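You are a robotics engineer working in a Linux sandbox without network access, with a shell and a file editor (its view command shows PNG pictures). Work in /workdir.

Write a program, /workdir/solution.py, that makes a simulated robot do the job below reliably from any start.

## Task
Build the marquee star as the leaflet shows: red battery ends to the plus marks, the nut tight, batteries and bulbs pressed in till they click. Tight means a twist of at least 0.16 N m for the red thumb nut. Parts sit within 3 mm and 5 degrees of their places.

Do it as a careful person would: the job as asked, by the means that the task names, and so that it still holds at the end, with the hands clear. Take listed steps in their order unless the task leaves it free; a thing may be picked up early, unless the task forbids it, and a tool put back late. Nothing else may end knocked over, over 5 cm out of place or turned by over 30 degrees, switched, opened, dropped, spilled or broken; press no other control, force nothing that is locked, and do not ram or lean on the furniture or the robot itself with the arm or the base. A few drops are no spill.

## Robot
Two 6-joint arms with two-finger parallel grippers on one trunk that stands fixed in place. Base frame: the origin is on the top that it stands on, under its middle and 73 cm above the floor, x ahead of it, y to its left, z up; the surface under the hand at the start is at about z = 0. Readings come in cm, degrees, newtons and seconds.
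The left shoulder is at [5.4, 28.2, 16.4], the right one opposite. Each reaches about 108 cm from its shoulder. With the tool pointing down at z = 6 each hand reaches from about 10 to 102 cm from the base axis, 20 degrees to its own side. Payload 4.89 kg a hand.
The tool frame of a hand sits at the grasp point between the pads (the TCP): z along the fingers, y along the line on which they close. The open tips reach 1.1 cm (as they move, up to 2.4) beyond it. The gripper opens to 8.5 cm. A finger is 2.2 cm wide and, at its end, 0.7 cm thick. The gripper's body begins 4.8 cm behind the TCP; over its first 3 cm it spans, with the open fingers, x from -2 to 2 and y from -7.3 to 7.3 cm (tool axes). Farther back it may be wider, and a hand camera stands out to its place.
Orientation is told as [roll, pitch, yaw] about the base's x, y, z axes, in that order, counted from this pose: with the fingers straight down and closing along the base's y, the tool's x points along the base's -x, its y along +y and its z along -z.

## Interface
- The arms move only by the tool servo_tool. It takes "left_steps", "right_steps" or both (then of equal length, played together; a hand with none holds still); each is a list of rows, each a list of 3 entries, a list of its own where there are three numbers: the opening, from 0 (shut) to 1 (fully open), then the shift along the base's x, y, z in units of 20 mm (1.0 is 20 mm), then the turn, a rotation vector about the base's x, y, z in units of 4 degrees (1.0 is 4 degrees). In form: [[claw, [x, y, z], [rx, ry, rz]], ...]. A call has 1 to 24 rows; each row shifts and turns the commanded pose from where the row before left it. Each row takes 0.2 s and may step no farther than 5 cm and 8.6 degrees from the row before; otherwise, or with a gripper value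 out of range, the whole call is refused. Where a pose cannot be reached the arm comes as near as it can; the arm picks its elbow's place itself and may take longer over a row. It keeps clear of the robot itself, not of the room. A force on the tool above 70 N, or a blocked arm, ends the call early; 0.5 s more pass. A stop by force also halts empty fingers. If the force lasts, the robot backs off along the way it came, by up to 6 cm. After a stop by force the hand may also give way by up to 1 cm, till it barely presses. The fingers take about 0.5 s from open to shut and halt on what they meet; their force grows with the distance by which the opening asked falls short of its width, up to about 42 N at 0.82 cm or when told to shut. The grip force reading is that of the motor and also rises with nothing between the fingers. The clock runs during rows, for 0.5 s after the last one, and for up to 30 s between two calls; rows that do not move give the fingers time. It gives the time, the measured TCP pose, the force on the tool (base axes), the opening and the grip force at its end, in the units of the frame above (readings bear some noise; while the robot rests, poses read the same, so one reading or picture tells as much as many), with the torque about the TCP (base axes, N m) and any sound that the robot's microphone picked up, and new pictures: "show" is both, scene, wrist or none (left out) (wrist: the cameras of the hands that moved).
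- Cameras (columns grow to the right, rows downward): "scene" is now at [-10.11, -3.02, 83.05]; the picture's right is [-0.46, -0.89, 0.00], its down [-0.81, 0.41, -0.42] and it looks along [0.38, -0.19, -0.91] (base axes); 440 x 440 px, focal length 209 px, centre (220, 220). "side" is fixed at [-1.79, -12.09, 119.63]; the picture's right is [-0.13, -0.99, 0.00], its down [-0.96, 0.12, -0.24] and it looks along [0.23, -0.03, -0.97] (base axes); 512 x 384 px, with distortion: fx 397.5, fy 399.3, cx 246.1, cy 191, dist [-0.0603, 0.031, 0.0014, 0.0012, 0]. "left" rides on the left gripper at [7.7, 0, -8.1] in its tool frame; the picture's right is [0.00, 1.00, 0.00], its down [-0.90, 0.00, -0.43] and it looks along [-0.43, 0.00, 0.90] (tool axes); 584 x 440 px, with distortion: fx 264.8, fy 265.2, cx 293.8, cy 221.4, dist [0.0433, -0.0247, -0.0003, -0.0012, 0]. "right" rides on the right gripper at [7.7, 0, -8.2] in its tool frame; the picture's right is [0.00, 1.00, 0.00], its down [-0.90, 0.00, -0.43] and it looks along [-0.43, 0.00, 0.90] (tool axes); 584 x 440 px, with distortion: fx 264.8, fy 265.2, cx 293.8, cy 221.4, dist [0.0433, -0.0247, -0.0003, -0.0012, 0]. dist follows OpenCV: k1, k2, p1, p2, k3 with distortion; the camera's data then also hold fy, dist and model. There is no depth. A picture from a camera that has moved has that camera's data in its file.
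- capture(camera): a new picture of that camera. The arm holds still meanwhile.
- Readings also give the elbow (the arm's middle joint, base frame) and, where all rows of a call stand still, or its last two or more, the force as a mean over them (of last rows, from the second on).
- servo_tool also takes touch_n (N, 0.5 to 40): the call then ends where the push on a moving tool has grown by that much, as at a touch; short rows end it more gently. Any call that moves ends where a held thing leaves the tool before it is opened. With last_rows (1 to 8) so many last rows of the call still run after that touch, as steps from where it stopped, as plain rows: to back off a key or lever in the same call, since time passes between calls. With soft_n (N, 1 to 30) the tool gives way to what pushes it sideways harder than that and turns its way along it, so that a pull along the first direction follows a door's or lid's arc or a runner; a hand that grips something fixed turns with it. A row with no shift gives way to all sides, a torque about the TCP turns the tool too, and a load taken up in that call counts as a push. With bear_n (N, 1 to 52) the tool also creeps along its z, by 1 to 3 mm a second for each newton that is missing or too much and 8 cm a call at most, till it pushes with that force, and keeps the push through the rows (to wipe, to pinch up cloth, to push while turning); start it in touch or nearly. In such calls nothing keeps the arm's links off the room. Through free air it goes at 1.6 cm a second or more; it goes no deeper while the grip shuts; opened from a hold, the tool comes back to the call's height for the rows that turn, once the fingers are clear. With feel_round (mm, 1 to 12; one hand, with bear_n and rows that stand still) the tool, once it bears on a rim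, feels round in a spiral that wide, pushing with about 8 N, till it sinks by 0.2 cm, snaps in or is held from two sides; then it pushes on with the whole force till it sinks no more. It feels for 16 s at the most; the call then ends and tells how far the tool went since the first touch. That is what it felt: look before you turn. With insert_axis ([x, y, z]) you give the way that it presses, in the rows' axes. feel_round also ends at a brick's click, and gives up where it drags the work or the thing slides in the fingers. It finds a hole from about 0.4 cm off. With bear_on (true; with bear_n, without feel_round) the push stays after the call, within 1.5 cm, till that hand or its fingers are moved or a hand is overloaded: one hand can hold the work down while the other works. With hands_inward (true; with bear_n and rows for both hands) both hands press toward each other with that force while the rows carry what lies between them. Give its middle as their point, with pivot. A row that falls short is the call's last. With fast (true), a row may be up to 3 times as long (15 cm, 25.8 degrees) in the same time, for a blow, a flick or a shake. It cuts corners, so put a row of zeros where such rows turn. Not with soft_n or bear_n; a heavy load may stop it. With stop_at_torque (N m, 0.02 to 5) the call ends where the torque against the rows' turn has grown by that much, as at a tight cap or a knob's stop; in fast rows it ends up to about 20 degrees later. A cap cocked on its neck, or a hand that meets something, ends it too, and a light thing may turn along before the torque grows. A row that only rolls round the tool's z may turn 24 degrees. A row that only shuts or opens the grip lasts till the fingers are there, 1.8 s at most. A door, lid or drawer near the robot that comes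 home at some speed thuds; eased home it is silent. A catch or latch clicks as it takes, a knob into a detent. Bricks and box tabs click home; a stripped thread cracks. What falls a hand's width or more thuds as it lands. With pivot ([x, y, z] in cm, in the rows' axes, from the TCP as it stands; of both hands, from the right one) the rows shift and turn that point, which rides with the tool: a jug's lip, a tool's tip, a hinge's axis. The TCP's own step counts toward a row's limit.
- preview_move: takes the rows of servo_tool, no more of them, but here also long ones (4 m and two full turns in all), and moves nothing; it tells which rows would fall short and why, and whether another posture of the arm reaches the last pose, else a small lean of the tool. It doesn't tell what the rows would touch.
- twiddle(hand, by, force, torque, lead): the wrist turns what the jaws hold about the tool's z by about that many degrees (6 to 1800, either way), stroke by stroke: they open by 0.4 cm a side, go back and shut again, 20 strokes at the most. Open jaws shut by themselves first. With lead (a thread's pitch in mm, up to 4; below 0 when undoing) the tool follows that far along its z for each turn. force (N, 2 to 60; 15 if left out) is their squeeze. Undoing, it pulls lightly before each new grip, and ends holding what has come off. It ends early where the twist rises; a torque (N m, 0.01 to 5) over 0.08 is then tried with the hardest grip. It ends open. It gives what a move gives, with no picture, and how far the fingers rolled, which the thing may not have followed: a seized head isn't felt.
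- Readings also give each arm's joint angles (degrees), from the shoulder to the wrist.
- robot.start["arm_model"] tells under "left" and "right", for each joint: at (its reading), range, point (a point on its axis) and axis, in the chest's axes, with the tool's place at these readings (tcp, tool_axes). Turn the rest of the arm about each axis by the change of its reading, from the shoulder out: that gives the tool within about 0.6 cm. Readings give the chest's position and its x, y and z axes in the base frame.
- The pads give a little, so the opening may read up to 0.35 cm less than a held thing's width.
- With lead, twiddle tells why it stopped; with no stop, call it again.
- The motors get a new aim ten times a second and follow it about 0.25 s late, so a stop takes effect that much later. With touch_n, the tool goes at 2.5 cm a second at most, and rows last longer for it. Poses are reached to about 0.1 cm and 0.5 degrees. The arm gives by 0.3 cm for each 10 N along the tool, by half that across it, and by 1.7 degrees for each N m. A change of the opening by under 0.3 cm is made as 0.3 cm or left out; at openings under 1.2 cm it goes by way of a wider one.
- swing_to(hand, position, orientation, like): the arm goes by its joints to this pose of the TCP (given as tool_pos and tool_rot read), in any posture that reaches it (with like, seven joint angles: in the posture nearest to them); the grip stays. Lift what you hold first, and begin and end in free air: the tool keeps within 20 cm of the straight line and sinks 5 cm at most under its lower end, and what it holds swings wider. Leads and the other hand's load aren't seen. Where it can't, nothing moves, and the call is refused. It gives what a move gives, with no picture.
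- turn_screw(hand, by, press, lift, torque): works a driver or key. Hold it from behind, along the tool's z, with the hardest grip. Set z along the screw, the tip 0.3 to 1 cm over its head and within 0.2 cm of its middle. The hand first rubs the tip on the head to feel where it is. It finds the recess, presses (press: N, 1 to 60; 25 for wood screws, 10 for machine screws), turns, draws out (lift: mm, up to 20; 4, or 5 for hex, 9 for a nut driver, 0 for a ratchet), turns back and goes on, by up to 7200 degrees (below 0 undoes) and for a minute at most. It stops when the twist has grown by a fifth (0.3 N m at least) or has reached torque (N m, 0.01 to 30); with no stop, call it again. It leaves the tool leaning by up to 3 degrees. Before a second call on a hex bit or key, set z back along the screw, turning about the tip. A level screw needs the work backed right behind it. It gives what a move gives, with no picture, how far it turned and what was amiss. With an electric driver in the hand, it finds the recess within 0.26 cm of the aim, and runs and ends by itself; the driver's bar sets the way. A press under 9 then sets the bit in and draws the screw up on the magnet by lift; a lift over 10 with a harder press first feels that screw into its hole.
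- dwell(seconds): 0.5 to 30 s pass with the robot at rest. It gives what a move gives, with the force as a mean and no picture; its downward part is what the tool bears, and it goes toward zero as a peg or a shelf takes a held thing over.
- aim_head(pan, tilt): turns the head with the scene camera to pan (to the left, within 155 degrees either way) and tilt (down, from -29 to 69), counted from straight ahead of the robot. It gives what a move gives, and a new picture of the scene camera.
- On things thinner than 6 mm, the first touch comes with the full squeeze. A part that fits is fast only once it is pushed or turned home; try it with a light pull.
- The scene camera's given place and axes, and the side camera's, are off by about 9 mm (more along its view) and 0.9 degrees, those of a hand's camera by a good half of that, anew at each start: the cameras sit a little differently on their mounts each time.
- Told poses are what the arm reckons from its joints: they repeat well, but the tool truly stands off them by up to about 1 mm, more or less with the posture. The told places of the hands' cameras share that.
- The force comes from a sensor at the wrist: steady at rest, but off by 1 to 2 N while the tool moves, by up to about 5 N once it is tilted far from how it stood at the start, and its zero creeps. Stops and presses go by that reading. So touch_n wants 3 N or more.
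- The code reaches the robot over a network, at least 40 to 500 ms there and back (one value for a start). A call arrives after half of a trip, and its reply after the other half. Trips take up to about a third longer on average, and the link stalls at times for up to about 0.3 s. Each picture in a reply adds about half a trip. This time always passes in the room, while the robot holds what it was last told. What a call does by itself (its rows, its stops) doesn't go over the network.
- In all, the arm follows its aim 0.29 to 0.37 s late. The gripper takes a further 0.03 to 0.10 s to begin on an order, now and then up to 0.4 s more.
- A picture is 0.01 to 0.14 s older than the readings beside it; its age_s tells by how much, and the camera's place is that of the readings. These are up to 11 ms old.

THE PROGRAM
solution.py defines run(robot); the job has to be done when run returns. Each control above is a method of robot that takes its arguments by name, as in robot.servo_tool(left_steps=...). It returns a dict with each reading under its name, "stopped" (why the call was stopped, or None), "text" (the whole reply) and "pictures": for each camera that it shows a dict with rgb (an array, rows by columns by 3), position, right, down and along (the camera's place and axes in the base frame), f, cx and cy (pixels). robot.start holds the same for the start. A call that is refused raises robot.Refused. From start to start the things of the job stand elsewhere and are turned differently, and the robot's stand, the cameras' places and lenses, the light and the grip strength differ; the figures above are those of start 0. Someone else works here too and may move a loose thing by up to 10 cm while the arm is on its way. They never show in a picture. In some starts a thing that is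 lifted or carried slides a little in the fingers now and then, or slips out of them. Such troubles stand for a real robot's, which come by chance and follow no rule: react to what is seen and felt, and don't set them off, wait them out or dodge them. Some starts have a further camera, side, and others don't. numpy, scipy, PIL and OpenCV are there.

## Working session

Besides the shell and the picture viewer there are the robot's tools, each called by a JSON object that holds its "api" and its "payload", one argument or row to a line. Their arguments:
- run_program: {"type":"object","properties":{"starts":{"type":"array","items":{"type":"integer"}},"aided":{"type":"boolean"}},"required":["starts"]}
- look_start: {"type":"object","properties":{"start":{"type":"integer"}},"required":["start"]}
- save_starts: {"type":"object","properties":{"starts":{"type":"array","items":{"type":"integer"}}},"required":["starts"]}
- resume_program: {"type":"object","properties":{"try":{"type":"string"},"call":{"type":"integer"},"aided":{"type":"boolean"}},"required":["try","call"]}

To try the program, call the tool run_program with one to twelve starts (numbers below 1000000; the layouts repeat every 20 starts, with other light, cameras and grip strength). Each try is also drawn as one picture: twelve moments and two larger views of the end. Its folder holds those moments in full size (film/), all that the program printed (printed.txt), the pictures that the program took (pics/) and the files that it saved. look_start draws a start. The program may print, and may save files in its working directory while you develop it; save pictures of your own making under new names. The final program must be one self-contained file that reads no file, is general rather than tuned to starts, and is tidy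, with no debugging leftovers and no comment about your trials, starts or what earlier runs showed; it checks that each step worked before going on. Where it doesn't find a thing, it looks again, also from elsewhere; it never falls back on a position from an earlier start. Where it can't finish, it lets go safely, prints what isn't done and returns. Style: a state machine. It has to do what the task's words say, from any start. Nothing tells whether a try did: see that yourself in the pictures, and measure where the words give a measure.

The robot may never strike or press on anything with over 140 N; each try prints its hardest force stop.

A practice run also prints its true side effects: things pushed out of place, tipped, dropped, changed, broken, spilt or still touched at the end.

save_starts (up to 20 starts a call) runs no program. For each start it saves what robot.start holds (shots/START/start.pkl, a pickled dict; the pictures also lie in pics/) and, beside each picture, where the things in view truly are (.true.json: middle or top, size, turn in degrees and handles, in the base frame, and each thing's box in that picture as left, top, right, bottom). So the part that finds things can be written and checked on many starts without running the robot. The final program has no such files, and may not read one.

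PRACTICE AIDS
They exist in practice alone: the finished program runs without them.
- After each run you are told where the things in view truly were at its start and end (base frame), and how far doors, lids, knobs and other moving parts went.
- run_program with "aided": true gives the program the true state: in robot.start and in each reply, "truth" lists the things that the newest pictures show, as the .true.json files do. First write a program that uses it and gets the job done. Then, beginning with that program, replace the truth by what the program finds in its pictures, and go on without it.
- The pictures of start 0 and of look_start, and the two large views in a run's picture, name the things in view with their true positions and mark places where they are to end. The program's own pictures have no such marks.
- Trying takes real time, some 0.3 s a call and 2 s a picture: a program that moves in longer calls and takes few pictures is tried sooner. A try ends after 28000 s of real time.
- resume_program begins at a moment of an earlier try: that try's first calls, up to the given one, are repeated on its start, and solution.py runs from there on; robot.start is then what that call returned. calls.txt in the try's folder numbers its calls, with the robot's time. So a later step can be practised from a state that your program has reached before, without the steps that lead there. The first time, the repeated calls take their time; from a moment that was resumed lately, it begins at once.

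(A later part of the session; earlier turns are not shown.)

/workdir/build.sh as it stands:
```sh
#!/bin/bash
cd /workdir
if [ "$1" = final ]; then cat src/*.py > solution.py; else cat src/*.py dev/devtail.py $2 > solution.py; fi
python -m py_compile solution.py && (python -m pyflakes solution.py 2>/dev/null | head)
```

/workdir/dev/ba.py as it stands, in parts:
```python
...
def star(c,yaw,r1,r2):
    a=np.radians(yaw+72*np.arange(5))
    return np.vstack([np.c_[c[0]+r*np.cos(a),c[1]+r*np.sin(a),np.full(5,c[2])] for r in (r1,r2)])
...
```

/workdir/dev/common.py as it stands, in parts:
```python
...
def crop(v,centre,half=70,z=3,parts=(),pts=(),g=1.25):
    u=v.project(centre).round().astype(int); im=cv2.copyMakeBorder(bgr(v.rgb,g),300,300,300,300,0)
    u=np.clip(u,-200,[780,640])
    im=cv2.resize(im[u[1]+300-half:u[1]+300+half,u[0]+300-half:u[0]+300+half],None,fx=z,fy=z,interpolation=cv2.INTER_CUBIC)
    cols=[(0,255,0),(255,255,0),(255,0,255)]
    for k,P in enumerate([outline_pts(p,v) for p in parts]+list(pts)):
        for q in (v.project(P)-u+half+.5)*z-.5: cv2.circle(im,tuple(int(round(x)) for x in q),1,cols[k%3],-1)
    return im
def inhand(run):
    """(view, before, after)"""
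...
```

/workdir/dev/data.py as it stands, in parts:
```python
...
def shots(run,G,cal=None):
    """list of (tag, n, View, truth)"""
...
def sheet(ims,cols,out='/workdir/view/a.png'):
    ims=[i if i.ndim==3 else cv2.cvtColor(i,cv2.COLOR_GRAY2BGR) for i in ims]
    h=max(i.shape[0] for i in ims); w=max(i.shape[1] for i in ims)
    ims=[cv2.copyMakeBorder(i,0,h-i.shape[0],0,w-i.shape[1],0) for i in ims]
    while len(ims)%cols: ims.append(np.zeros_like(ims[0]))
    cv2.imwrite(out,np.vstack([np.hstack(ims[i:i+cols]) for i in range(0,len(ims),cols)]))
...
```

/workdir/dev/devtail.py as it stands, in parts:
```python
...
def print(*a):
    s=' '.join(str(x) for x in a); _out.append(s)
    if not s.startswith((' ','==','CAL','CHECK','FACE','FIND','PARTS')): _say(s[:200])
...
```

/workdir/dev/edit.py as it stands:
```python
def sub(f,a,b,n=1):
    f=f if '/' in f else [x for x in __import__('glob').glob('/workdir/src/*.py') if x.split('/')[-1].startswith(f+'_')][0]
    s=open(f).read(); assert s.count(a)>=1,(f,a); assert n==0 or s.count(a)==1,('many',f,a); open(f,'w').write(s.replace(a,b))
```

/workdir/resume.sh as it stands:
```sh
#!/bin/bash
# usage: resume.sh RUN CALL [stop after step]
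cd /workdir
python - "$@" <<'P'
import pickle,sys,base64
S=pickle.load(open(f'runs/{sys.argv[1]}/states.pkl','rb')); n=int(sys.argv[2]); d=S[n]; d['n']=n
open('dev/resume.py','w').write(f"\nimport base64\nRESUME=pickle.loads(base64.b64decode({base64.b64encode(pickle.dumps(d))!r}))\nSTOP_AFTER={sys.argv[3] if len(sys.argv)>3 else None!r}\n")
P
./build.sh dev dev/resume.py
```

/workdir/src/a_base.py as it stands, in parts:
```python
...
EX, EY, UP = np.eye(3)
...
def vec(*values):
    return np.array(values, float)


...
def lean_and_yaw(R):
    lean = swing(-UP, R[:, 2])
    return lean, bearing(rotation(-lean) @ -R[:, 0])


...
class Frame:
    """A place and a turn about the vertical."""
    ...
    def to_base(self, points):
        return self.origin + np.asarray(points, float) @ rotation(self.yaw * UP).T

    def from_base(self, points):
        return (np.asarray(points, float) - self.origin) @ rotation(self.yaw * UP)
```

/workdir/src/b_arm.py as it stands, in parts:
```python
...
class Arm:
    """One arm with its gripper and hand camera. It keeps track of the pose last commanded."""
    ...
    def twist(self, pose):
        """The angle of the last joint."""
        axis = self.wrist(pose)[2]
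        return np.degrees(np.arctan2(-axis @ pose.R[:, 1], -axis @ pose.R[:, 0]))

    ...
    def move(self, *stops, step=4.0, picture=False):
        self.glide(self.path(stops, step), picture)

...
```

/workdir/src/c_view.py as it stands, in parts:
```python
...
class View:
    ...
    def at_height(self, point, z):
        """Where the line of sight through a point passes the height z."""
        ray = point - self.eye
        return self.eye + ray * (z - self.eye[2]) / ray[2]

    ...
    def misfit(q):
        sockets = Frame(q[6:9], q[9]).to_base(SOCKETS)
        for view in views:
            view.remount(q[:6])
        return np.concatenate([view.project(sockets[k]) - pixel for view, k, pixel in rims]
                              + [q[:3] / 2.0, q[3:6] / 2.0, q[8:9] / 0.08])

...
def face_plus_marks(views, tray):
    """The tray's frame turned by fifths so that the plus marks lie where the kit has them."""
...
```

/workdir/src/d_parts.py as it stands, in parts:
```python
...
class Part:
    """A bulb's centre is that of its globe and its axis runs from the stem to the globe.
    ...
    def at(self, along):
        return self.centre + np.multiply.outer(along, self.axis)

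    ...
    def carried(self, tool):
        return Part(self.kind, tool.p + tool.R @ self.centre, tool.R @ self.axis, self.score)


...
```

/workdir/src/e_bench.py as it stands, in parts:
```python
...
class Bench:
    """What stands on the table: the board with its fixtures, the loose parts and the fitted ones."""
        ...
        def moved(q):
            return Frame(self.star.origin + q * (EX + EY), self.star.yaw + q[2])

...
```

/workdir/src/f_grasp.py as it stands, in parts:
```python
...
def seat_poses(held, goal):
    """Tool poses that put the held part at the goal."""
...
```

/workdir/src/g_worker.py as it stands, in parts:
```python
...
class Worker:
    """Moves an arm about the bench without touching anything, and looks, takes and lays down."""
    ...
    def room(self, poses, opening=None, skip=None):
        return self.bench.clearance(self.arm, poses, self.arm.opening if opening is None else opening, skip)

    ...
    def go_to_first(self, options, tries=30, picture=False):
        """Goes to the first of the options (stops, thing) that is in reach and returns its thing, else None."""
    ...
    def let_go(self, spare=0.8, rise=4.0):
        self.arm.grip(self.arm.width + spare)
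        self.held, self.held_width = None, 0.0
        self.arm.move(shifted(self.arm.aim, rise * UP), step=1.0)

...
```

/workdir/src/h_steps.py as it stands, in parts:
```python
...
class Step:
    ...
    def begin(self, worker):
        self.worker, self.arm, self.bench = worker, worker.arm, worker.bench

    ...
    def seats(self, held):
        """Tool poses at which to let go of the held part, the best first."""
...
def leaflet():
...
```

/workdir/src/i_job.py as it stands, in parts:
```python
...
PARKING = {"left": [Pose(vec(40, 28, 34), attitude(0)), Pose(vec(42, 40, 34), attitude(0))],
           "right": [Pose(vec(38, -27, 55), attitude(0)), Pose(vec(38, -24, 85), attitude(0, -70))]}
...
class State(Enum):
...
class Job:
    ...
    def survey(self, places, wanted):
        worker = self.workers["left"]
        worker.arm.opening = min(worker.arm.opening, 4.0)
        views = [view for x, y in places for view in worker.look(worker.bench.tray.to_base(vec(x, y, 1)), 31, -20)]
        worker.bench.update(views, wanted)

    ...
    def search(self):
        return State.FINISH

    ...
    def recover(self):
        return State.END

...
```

```bash
cd /workdir && cat > dev/a.py <<'E'
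from common import *
V,cal=shots('012_start13',G); T=Frame(*cal['tray']); ims=[]
v=[v for v in V if v.tag=='second battery:check']; 
ims+= [crop(x,T.to_base(vec(0,0,2)),66,4,g=1.6) for x in v]
v=[v for v in V if v.tag=='rosette:check']; ims+=[crop(v[0],T.to_base(vec(0,0,4)),176,1.5)]
v=[v for v in V if v.tag=='rosette:fit']; ims+=[crop(v[0],T.to_base(vec(0,0,4)),176,1.5)]
sheet(ims,2)
E
python dev/a.py
```

```text
(no output)
```

View /workdir/view/a.png

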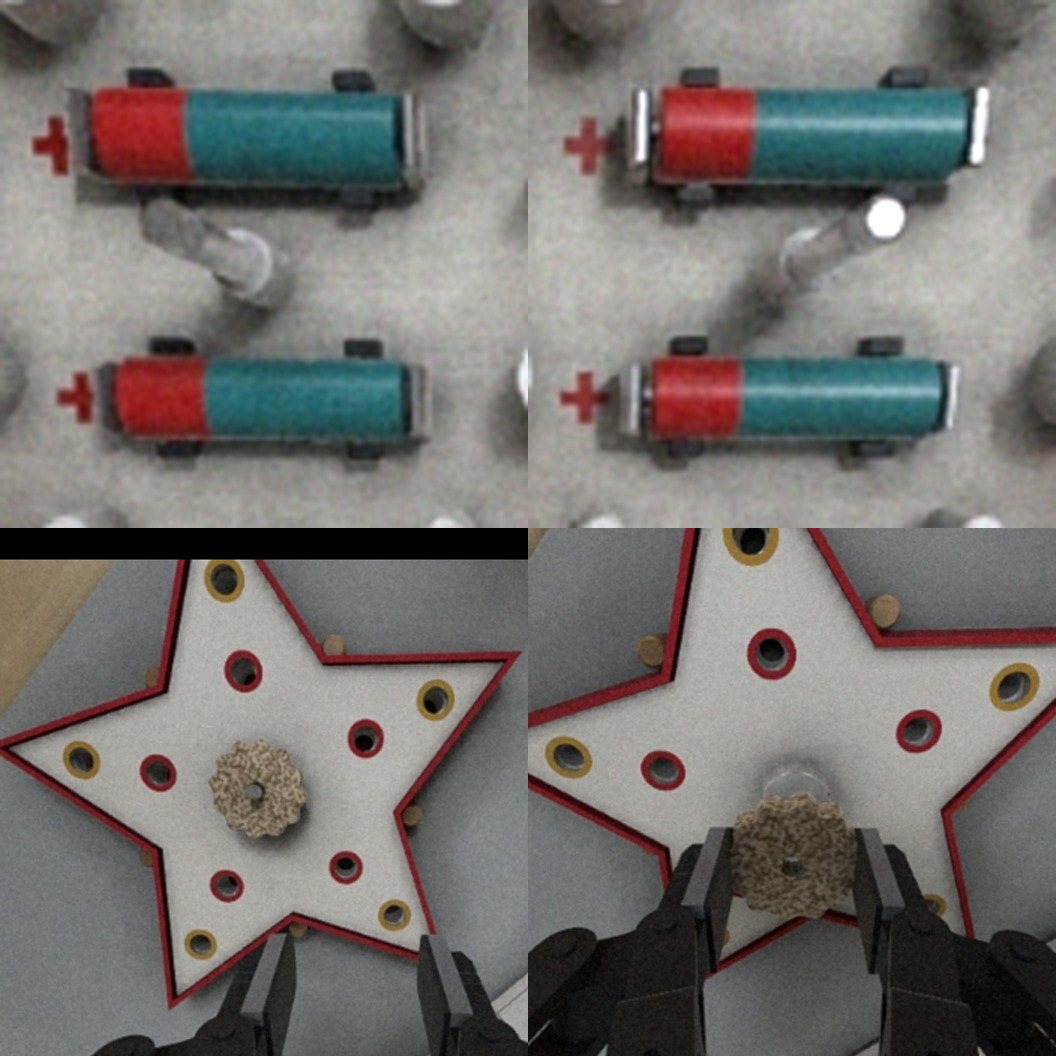

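```bash
cd /workdir && cat > dev/e.py <<'E'
from edit import sub
sub('a','0.9, 1.3, 3.3, 3.6, 3.9, 7.2','0.9, 1.3, 3.3, 3.7, 3.9, 7.2')
sub('h','(x, 0, 2.1), -EY)','(x, 0.1, 2.1), -EY)')
sub('h','(0, 0, 5.45)','(0, 0, 5.55)')
sub('h','(0, 0, 6.55)','(0, 0, 6.65)')
sub('h','for force in (15, 30, 42, 52):','for force in (12, 19, 26, 33, 40, 47):')
sub('e','''        self.star = moved(q)
        print("  TRACK", len(found), q, np.abs(misfit(q)).max().round(2), self.tray.from_base(self.star.origin), round(self.star.yaw - self.tray.yaw, 2))''','''        print("  TRACK", len(found), q, np.abs(misfit(q)).max().round(2), self.tray.from_base(moved(q).origin), round(moved(q).yaw - self.tray.yaw, 2))
        self.star = moved(q)''')
sub('i','''        worker.bench.tray = face_plus_marks(views, tray) if side == "left" else tray
        self.workers[side] = worker
''','''        self.workers[side] = Worker(arm, Bench(face_plus_marks(views, tray) if side == "left" else tray))
''')
sub('i','''        arm.move(at_height(arm.aim, 22), at_height(arm.aim, 22), *PARKING[side])''','''        if side in self.workers:
            self.workers[side].go_to_first([(PARKING[side][:1], True)])
        arm.move(at_height(arm.aim, 22), *PARKING[side])''')
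sub('i','''    def search(self):
        return State.FINISH
''','''    def search(self):
        self.searches += 1
        if self.searches > 2:
            return State.FINISH
        self.survey([(-12, 24), (1, 26), (14, 30), (24, 34), (14, 48), (1, 47), (-12, 45)], self.workers["left"].bench.off_star)
        return State.LOCATE
''')
sub('i','''    def recover(self):
        return State.END
''','''    def recover(self):
        if self.troubles > 2 or self.step.worker.held:
            return State.END
        self.step.worker.let_go(1.0, 6.0)
        return State.LOCATE
''')
E
python dev/e.py && python - <<'E'
import pickle
f='/workdir/runs/012_start13/states.pkl'
S=pickle.load(open(f,'rb')); print(list(S))
E
./resume.sh 012_start13 147 "red bulb 3"
```

```text
[26, 51, 75, 95, 127, 147]
```

{"api": "resume_program", "payload": {
  "try": "012_start13",
  "call": 147,
  "aided": true
}}

```text
start 13: the program ran to its end; ended at 795 s after 129 calls; force stops 0; side effects: mq bulb is still touched; picture: runs/013_start13/film.png
truly, at the start (base frame, cm): battery keeper middle [25.2, 15.5, 1.9], turned -90.0 degrees; star face middle [31.9, -55.0, 1.8], turned -54.0 degrees; glitter rosette middle [34.2, 11.0, 1.4], turned 91.0 degrees; teal battery middle [18.7, -3.2, 1.3], turned -1.0 degrees; teal battery middle [47.8, -4.5, 1.6], turned -170.0 degrees; red thumb nut middle [48.1, 1.0, 1.6], turned -163.0 degrees; red bulb middle [22.8, 9.7, 1.8], turned 147.0 degrees; red bulb middle [45.6, 21.3, 0.9], turned 99.0 degrees; red bulb middle [33.9, -1.0, 1.8], turned 169.0 degrees; red bulb middle [52.7, 15.3, 1.8], turned 93.0 degrees; red bulb middle [26.7, -2.5, 1.8], turned 110.0 degrees; gold bulb middle [18.7, 5.3, 0.9],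 turned 170.0 degrees; gold bulb middle [40.7, 12.4, 1.8], turned -137.0 degrees; gold bulb middle [43.5, 8.1, 1.8], turned -146.0 degrees; gold bulb middle [29.5, 20.8, 1.3], turned 133.0 degrees; gold bulb middle [23.4, 20.5, 1.3], turned 92.0 degrees
truly, at the end (base frame, cm): battery keeper middle [33.0, -22.0, 3.0], turned -91.0 degrees; star face middle [34.3, -22.0, 4.2], turned -90.0 degrees; glitter rosette middle [33.0, -22.0, 5.5], turned 66.0 degrees; teal battery middle [35.1, -22.0, 2.1], turned -91.0 degrees; teal battery middle [30.9, -22.0, 2.1], turned -91.0 degrees; red thumb nut middle [33.0, -22.0, 6.6], turned 144.0 degrees; red bulb middle [22.8, 9.7, 1.8], turned 148.0 degrees; red bulb middle [45.6, 21.3, 0.9], turned 99.0 degrees; red bulb middle [28.6, -18.5, 7.6], turned 33.0 degrees; red bulb middle [34.7, -27.4, 4.0], turned 104.0 degrees; red bulb middle [28.5, -25.3, 4.0], turned 31.0 degrees; gold bulb middle [18.7, 5.3, 0.9], turned 168.0 degrees; gold bulb middle [40.7, 12.4, 1.8], turned -137.0 degrees; gold bulb middle [43.5, 8.1, 1.8], turned -147.0 degrees; gold bulb middle [29.6, 20.8, 1.3], turned 118.0 degrees; gold bulb middle [23.2, 20.6, 1.3], turned 152.0 degrees
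thumb nut: the fingers did not close on the nut as expected
red bulb 3: the red bulb cannot go in as it is held
real 751 sim 794.9 calls 276 left ['red bulb 3'] 8
```

```bash
cd /workdir && sed -i 's/" | ".join(extra)\[:300\]/" | ".join(extra)[:400]/' dev/devtail.py; cut -c1-400 runs/013_start13/log.txt | grep -v 'no: ' | sed -n '9,$p'; grep -c 'no: ' runs/013_start13/log.txt
```

```text
    [156 365.6] servo_t [48.2, 1.15, 3.71] F [0.6, 0.3, 0.3] w 1.0 
== thumb nut:locate [157 368.1]
== thumb nut:search [157 368.1]
== thumb nut:locate [171 390.3]
  part [54.6   8.52  1.62] [-0.01 -0.    1.  ] 0.82 true [54.5, 8.4, 1.6] err [0.1  0.12 0.02] tilt 0 yaw -159.0 z [0.9, 2.2]
== thumb nut:take [174 405.3]
    [178 415.6] {'touch_n': 4.0} [54.61, 8.56, 3.72] F [0.8, 0.2, 0.1] w 3.88 
    [179 416.9] servo_t [54.61, 8.56, 3.72] F [0.6, 0.4, 0.2] w 2.48 
== thumb nut:fit [180 419.2]
  inhand [182] [0.06 0.08 2.15] [-0. -0. -1.] moved [0.06 0.08 0.04] 0.5 s 0.61 lean,yaw 0.0 -60.0 true [33.2, -21.8, 8.7] err [0.04 0.17 0.  ] tilt 0 yaw 160.0 z [8.1, 9.4]
  TRACK 9 [ 0.02  0.01 -0.  ] 0.32 [0.09 0.16 0.06] 0.07
    [184 428.9] {'touch_n': 3.0} [33.25, -21.84, 9.35] F [0.9, 0.4, 0.3] w 2.48 stopped in row 9 (left hand): touch
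  nut touch [184] [ 33.25 -21.84   9.35] [ -0.1  -0.2 -60.1] F [0.9 0.4 0.3] M [-0.06  0.16  0.01] w 2.48 43.1
    [185 435.1] {'bear_n': 8, 'feel_round': 4} [33.34, -22.06, 9.32] F [0.7, 0.1, 0.1] w 2.48 the left tool went since the first touch: [0.07, -0.24, 0.0] | stopped in row 1 (left hand): it sank and bears again, or is held from two sides; the commanded pose is now the measured one
  nut felt [185] [ 33.34 -22.06   9.32] [ -0.1   0.2 -60.1] F [0.7 0.1 0.1] M [0.05 0.16 0.01] w 2.48 43.0
== thumb nut:secure [185 435.1]
    [186 486.2] twiddle [33.31, -22.16, 9.05] F [0.5, 0.3, -0.2] w 3.76 fingers rolled: 720.0 | strokes: 6
  nut twiddle [186] [ 33.31 -22.16   9.05] [ -0.1   0.3 -59.7] F [ 0.5  0.3 -0.2] M [-0.06  0.05  0.  ] w 3.76 0.1
    [187 538.3] twiddle [33.32, -22.01, 8.92] F [0.6, 0.3, -0.5] w 3.76 fingers rolled: 720.0 | strokes: 6
  nut twiddle [187] [ 33.32 -22.01   8.92] [ -1.    0.7 -59.4] F [ 0.6  0.3 -0.5] M [-0.05  0.08  0.01] w 3.76 0.0
    [188 590.8] twiddle [33.37, -21.95, 8.95] F [0.8, 0.3, -0.5] w 3.72 fingers rolled: 720.0 | strokes: 6
  nut twiddle [188] [ 33.37 -21.95   8.95] [ -1.6   0.5 -58.7] F [ 0.8  0.3 -0.5] M [-0.07  0.09  0.01] w 3.72 0.1
    [189 603.1] twiddle [33.33, -21.98, 8.95] F [1.0, 0.5, -0.8] w 3.72 fingers rolled: 1.0 | strokes: 2 | stopped: the twist at the wrist rose to the torque asked for
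  nut twiddle [189] [ 33.33 -21.98   8.95] [ -1.6   0.5 -68.2] F [ 1.   0.5 -0.8] M [-0.09  0.14  0.01] w 3.72 0.0
== thumb nut:check [190 605.4]
  TRACK 18 [-0.05 -0.08 -1.32] 0.4 [0.04 0.08 0.06] -1.25
CHECK thumb nut [-0.02 -0.08  6.71] [0.02 0.07 1.  ] 0.6655576
  goal [ 33.3  -21.78   6.65] true [33.2, -22.0, 6.6] err [0.1  0.22 0.05] tilt 0 yaw 143.0 z [5.9, 7.2]
== next [193]
== red bulb 1:locate [193 609.8]
  part [27.87 -2.67  2.09] [ 0.92 -0.31  0.24] 0.64 true [26.7, -2.4, 1.8] err [0.06 0.1  0.  ] tilt 78 yaw 111.0 z [0.0, 3.7]
== red bulb 1:take [196 615.8]
    [200 624.7] {'touch_n': 4.0} [28.8, -3.12, 3.57] F [0.2, -0.9, 1.6] w 3.72 
    [201 626.0] servo_t [28.8, -3.12, 3.57] F [0.0, -1.0, 1.4] w 2.28 
== red bulb 1:fit [202 628.3]
  inhand [204] [-0.4  -0.09  1.81] [-0.54  0.14 -0.83] moved [-0.   -0.09 -0.01] 3.7 s 0.43 lean,yaw 31.0 -135.0 true [28.7, -25.1, 7.5] err [ 0.04  0.14 -0.  ] tilt 3 yaw 32.0 z [5.0, 9.9]
  TRACK 5 [-0.02  0.02  0.04] 0.36 [0.01 0.1  0.06] -1.22
    [206 639.1] {'touch_n': 4.0} [29.52, -24.01, 7.88] F [1.8, -0.1, -1.8] w 2.28 stopped in row 11 (left hand): touch
    [207 646.7] {'bear_n': 8, 'feel_round': 4} [29.34, -23.9, 6.65] F [2.3, -1.5, 0.3] w 2.28 the left tool went since the first touch: [-0.19, 0.1, 0.03] | stopped in row 1 (left hand): it sank and bears again, or is held from two sides; the commanded pose is now the measured one
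    [208 648.4] {'touch_n': 4.0} [29.34, -23.92, 6.65] F [1.7, -0.2, -0.1] w 2.28 stopped in row 1 (left hand): touch
    [209 649.7] servo_t [29.35, -23.92, 6.65] F [1.1, -0.1, -1.5] w 3.12 
== red bulb 1:secure [210 652.0]
    [213 659.1] {'touch_n': 4.0} [28.67, -24.94, 8.85] F [0.7, 0.5, 0.6] w 0.0 stopped in row 14 (left hand): touch
    [214 660.9] {'bear_n': 12} [28.68, -24.99, 8.83] F [0.9, 1.9, 10.2] w 0.0 
    [215 662.7] {'bear_n': 19} [28.69, -24.99, 8.81] F [-0.1, 2.1, 18.7] w 0.0 
    [216 664.4] {'bear_n': 26} [28.72, -25.01, 8.8] F [-1.2, 3.9, 25.4] w 0.0 
    [217 666.1] {'bear_n': 33} [28.72, -25.04, 8.69] F [-2.6, 6.8, 32.0] w 0.0 heard: snap
== red bulb 1:check [218 668.4]
  TRACK 11 [-0.04  0.06  0.72] 0.72 [-0.03  0.16  0.06] -0.49
CHECK red bulb 1 [-4.57 -3.33  5.19] [-0.09  0.03  1.  ] 0.42192566
  goal [ 28.68 -24.96   5.3 ] true [28.6, -25.1, 4.0] err [0.08 0.14 0.1 ] tilt 0 yaw 31.0 z [1.6, 6.4]
== next [221]
== red bulb 2:locate [221 673.0]
  part [51.76 14.69  2.06] [-0.75 -0.62  0.21] 0.75 true [52.7, 15.4, 1.8] err [-0.03  0.04  0.01] tilt 78 yaw 93.0 z [0.0, 3.7]
== red bulb 2:take [224 679.8]
    [228 688.7] {'touch_n': 4.0} [50.91, 13.96, 3.54] F [2.3, 1.9, -0.9] w 3.68 
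    [229 690.0] servo_t [50.91, 13.96, 3.53] F [2.1, 2.3, -0.9] w 2.2 
== red bulb 2:fit [230 692.1]
    [233 699.2] servo_t [34.9, -25.73, 10.14] F [2.2, 1.1, -1.6] w 2.2 
  inhand [233] [-0.34  0.02  1.86] [-0.52 -0.   -0.85] moved [0.06 0.02 0.04] 1.6 s 0.34 lean,yaw 30.0 -90.0 true [34.8, -27.0, 7.5] err [0.12 0.08 0.  ] tilt 1 yaw 104.0 z [5.1, 9.9]
  TRACK 5 [-0.   -0.    0.26] 0.59 [-0.03  0.15  0.06] -0.24
    [235 704.1] {'touch_n': 4.0} [34.9, -25.77, 7.89] F [2.0, 0.9, -2.4] w 2.2 stopped in row 12 (left hand): touch
    [236 712.4] {'bear_n': 8, 'feel_round': 4} [34.73, -26.01, 6.7] F [3.3, 0.6, -1.1] w 2.2 the left tool went since the first touch: [-0.2, -0.19, 0.02] | stopped in row 1 (left hand): it sank and bears again, or is held from two sides; the commanded pose is now the measured one
    [237 713.5] {'touch_n': 4.0} [34.74, -26.02, 6.69] F [2.5, 0.9, 0.7] w 2.2 
    [238 714.8] servo_t [34.74, -26.03, 6.59] F [2.0, 1.0, -1.8] w 3.0 
== red bulb 2:secure [239 717.1]
    [242 724.4] {'touch_n': 4.0} [34.91, -27.05, 8.85] F [1.4, 0.3, 0.8] w 0.0 stopped in row 14 (left hand): touch
    [243 726.1] {'bear_n': 12} [34.94, -27.07, 8.81] F [0.8, 0.0, 11.9] w 0.0 
    [244 727.8] {'bear_n': 19} [34.96, -27.08, 8.79] F [0.5, 1.5, 19.6] w 0.0 
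    [245 729.5] {'bear_n': 26} [34.95, -27.06, 8.74] F [-1.6, 4.4, 24.7] w 0.0 heard: snap
== red bulb 2:check [246 731.9]
  TRACK 10 [-0.1  -0.15 -0.1 ] 0.38 [-0.14  0.    0.06] -0.34
CHECK red bulb 2 [ 1.7  -5.34  5.24] [ 0.02 -0.15  0.99] 0.43654644
  goal [ 34.83 -27.18   5.3 ] true [34.7, -27.4, 4.0] err [0.13 0.22 0.1 ] tilt 0 yaw 104.0 z [1.6, 6.4]
== next [249]
== red bulb 3:locate [249 736.5]
  part [34.8   0.03  2.13] [0.7  0.68 0.23] 0.71 true [33.9, -0.9, 1.8] err [0.06 0.12 0.05] tilt 78 yaw 170.0 z [0.0, 3.7]
== red bulb 3:take [252 742.4]
    [256 753.7] {'touch_n': 4.0} [34.84, 0.01, 3.92] F [1.1, 0.2, 0.1] w 3.28 
    [257 755.0] servo_t [34.83, 0.01, 3.91] F [1.2, 0.5, 0.0] w 2.28 
== red bulb 3:lay_aside [258 757.3]
    [262 766.4] {'touch_n': 3.0} [38.06, 26.01, 3.0] F [1.4, -0.1, 0.3] w 2.28 
    [263 768.0] servo_t [38.06, 26.01, 2.99] F [1.1, -0.2, -0.1] w 3.12 
== red bulb 3:locate [264 770.2]
  part [37.97 26.27  1.15] [ 0.72 -0.66  0.23] 0.72 true [37.0, 26.9, 0.9] err [ 0.11  0.16 -0.02] tilt 78 yaw 85.0 z [-0.9, 2.8]
== red bulb 3:take [267 774.7]
    [271 783.7] {'touch_n': 4.0} [38.64, 25.46, 2.55] F [-0.5, -0.7, 0.9] w 3.72 
    [272 785.1] servo_t [38.66, 25.46, 2.57] F [-0.2, -0.8, 1.0] w 2.28 
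== red bulb 3:fit [273 787.4]
  inhand [276] [-0.43 -0.08  1.74] [-0.56  0.16 -0.81] moved [-0.03 -0.08 -0.07] 5.0 s 0.39 lean,yaw 30.0 -135.0 true [28.6, -18.5, 7.6] err [-0.02  0.05  0.01] tilt 2 yaw 33.0 z [5.1, 10.0]
  TRACK 4 [-0.03  0.02 -0.01] 0.15 [-0.16  0.02  0.06] -0.35
red bulb 3: the red bulb cannot go in as it is held
== red bulb 3:recover [276 794.9]
0
```

View /workdir/runs/013_start13/film.png

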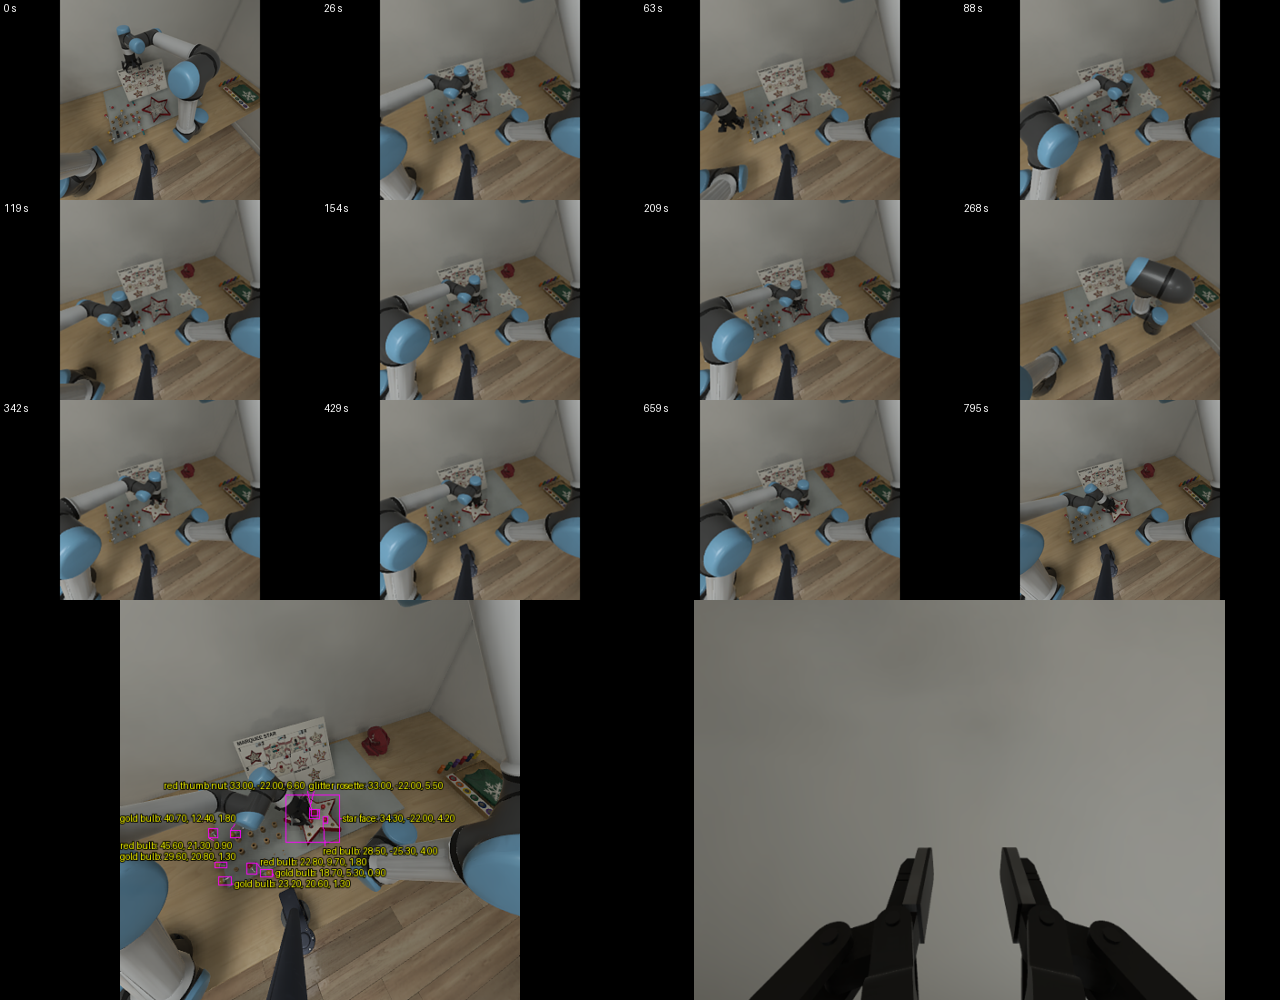

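```bash
cd /workdir && cat >> dev/common.py <<'E'
class FakeRobot:
    class Refused(Exception): pass
    def __init__(s,start): s.start=start
    def preview_move(s,**k): return {'text':'every row is in reach'}
def restore(run,n=None,side='left',at=None):
    S=pickle.load(open(f'/workdir/runs/{run}/states.pkl','rb')); d=S[max(k for k in S if n is None or k<=n)]
    log=pickle.load(open(f'/workdir/runs/{run}/log.pkl','rb'))
    r=[r for m,t,nm,kw,r in log if 'left_tool_pos' in r and (n is None or m<=n)][-1]
    arm=Arm(FakeRobot(dict(r,arm_model=d['model'])),side); arm.mount,arm.gains=d['arms'][side][:2]
    t,st,lo,fi,fo=d['benches'][side]
    b=Bench(Frame(*t)); b.star=Frame(*st); b.loose=[Part(*p) for p in lo]; b.fitted=[Part(*p) for p in fi]; b.face_on=fo
    w=Worker(arm,b); step=leaflet()[-d['left']]; step.begin(w)
    return w,step
E
cat > dev/a.py <<'E'
from common import *
ims=[]
for v,b,a in inhand('013_start13'):
    ims.append(crop(v,b.carried(v.tool).at(-1),100,2,[b.carried(v.tool),a.carried(v.tool)],g=1.5))
sheet(ims,4)
w,step=restore('013_start13'); w.held=a; w.held_width=2.3; w.arm.opening=0
print([ (lean_and_yaw(p.R)[1].round(),w.room([p],3.1)[0].round(2),round(w.arm.twist(p))) for p in seat_poses(a,step.goal)])
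print(len(step.seats(a)))
E
python dev/a.py | sed 's/np.float64//g'
```

```text
[((0.0), (-0.12), 71), ((15.0), (-0.12), 89), ((30.0), (-0.12), 105), ((45.0), (-0.12), 119), ((60.0), (-0.12), 132), ((75.0), (-0.57), 143), ((90.0), (-0.75), 153), ((105.0), (-0.43), 163), ((120.0), (-0.12), 173), ((135.0), (-0.12), -177), ((150.0), (-0.12), -166), ((165.0), (-0.12), -154), ((180.0), (-0.12), -140), ((-165.0), (-0.12), -125), ((-150.0), (-0.12), -107), ((-135.0), (-0.12), -88), ((-120.0), (-0.12), -69), ((-105.0), (-0.12), -51), ((-90.0), (-0.12), -34), ((-75.0), (-0.12), -18), ((-60.0), (-0.12), -2), ((-45.0), (-0.12), 15), ((-30.0), (-0.12), 33), ((-15.0), (-0.12), 52)]
0
```

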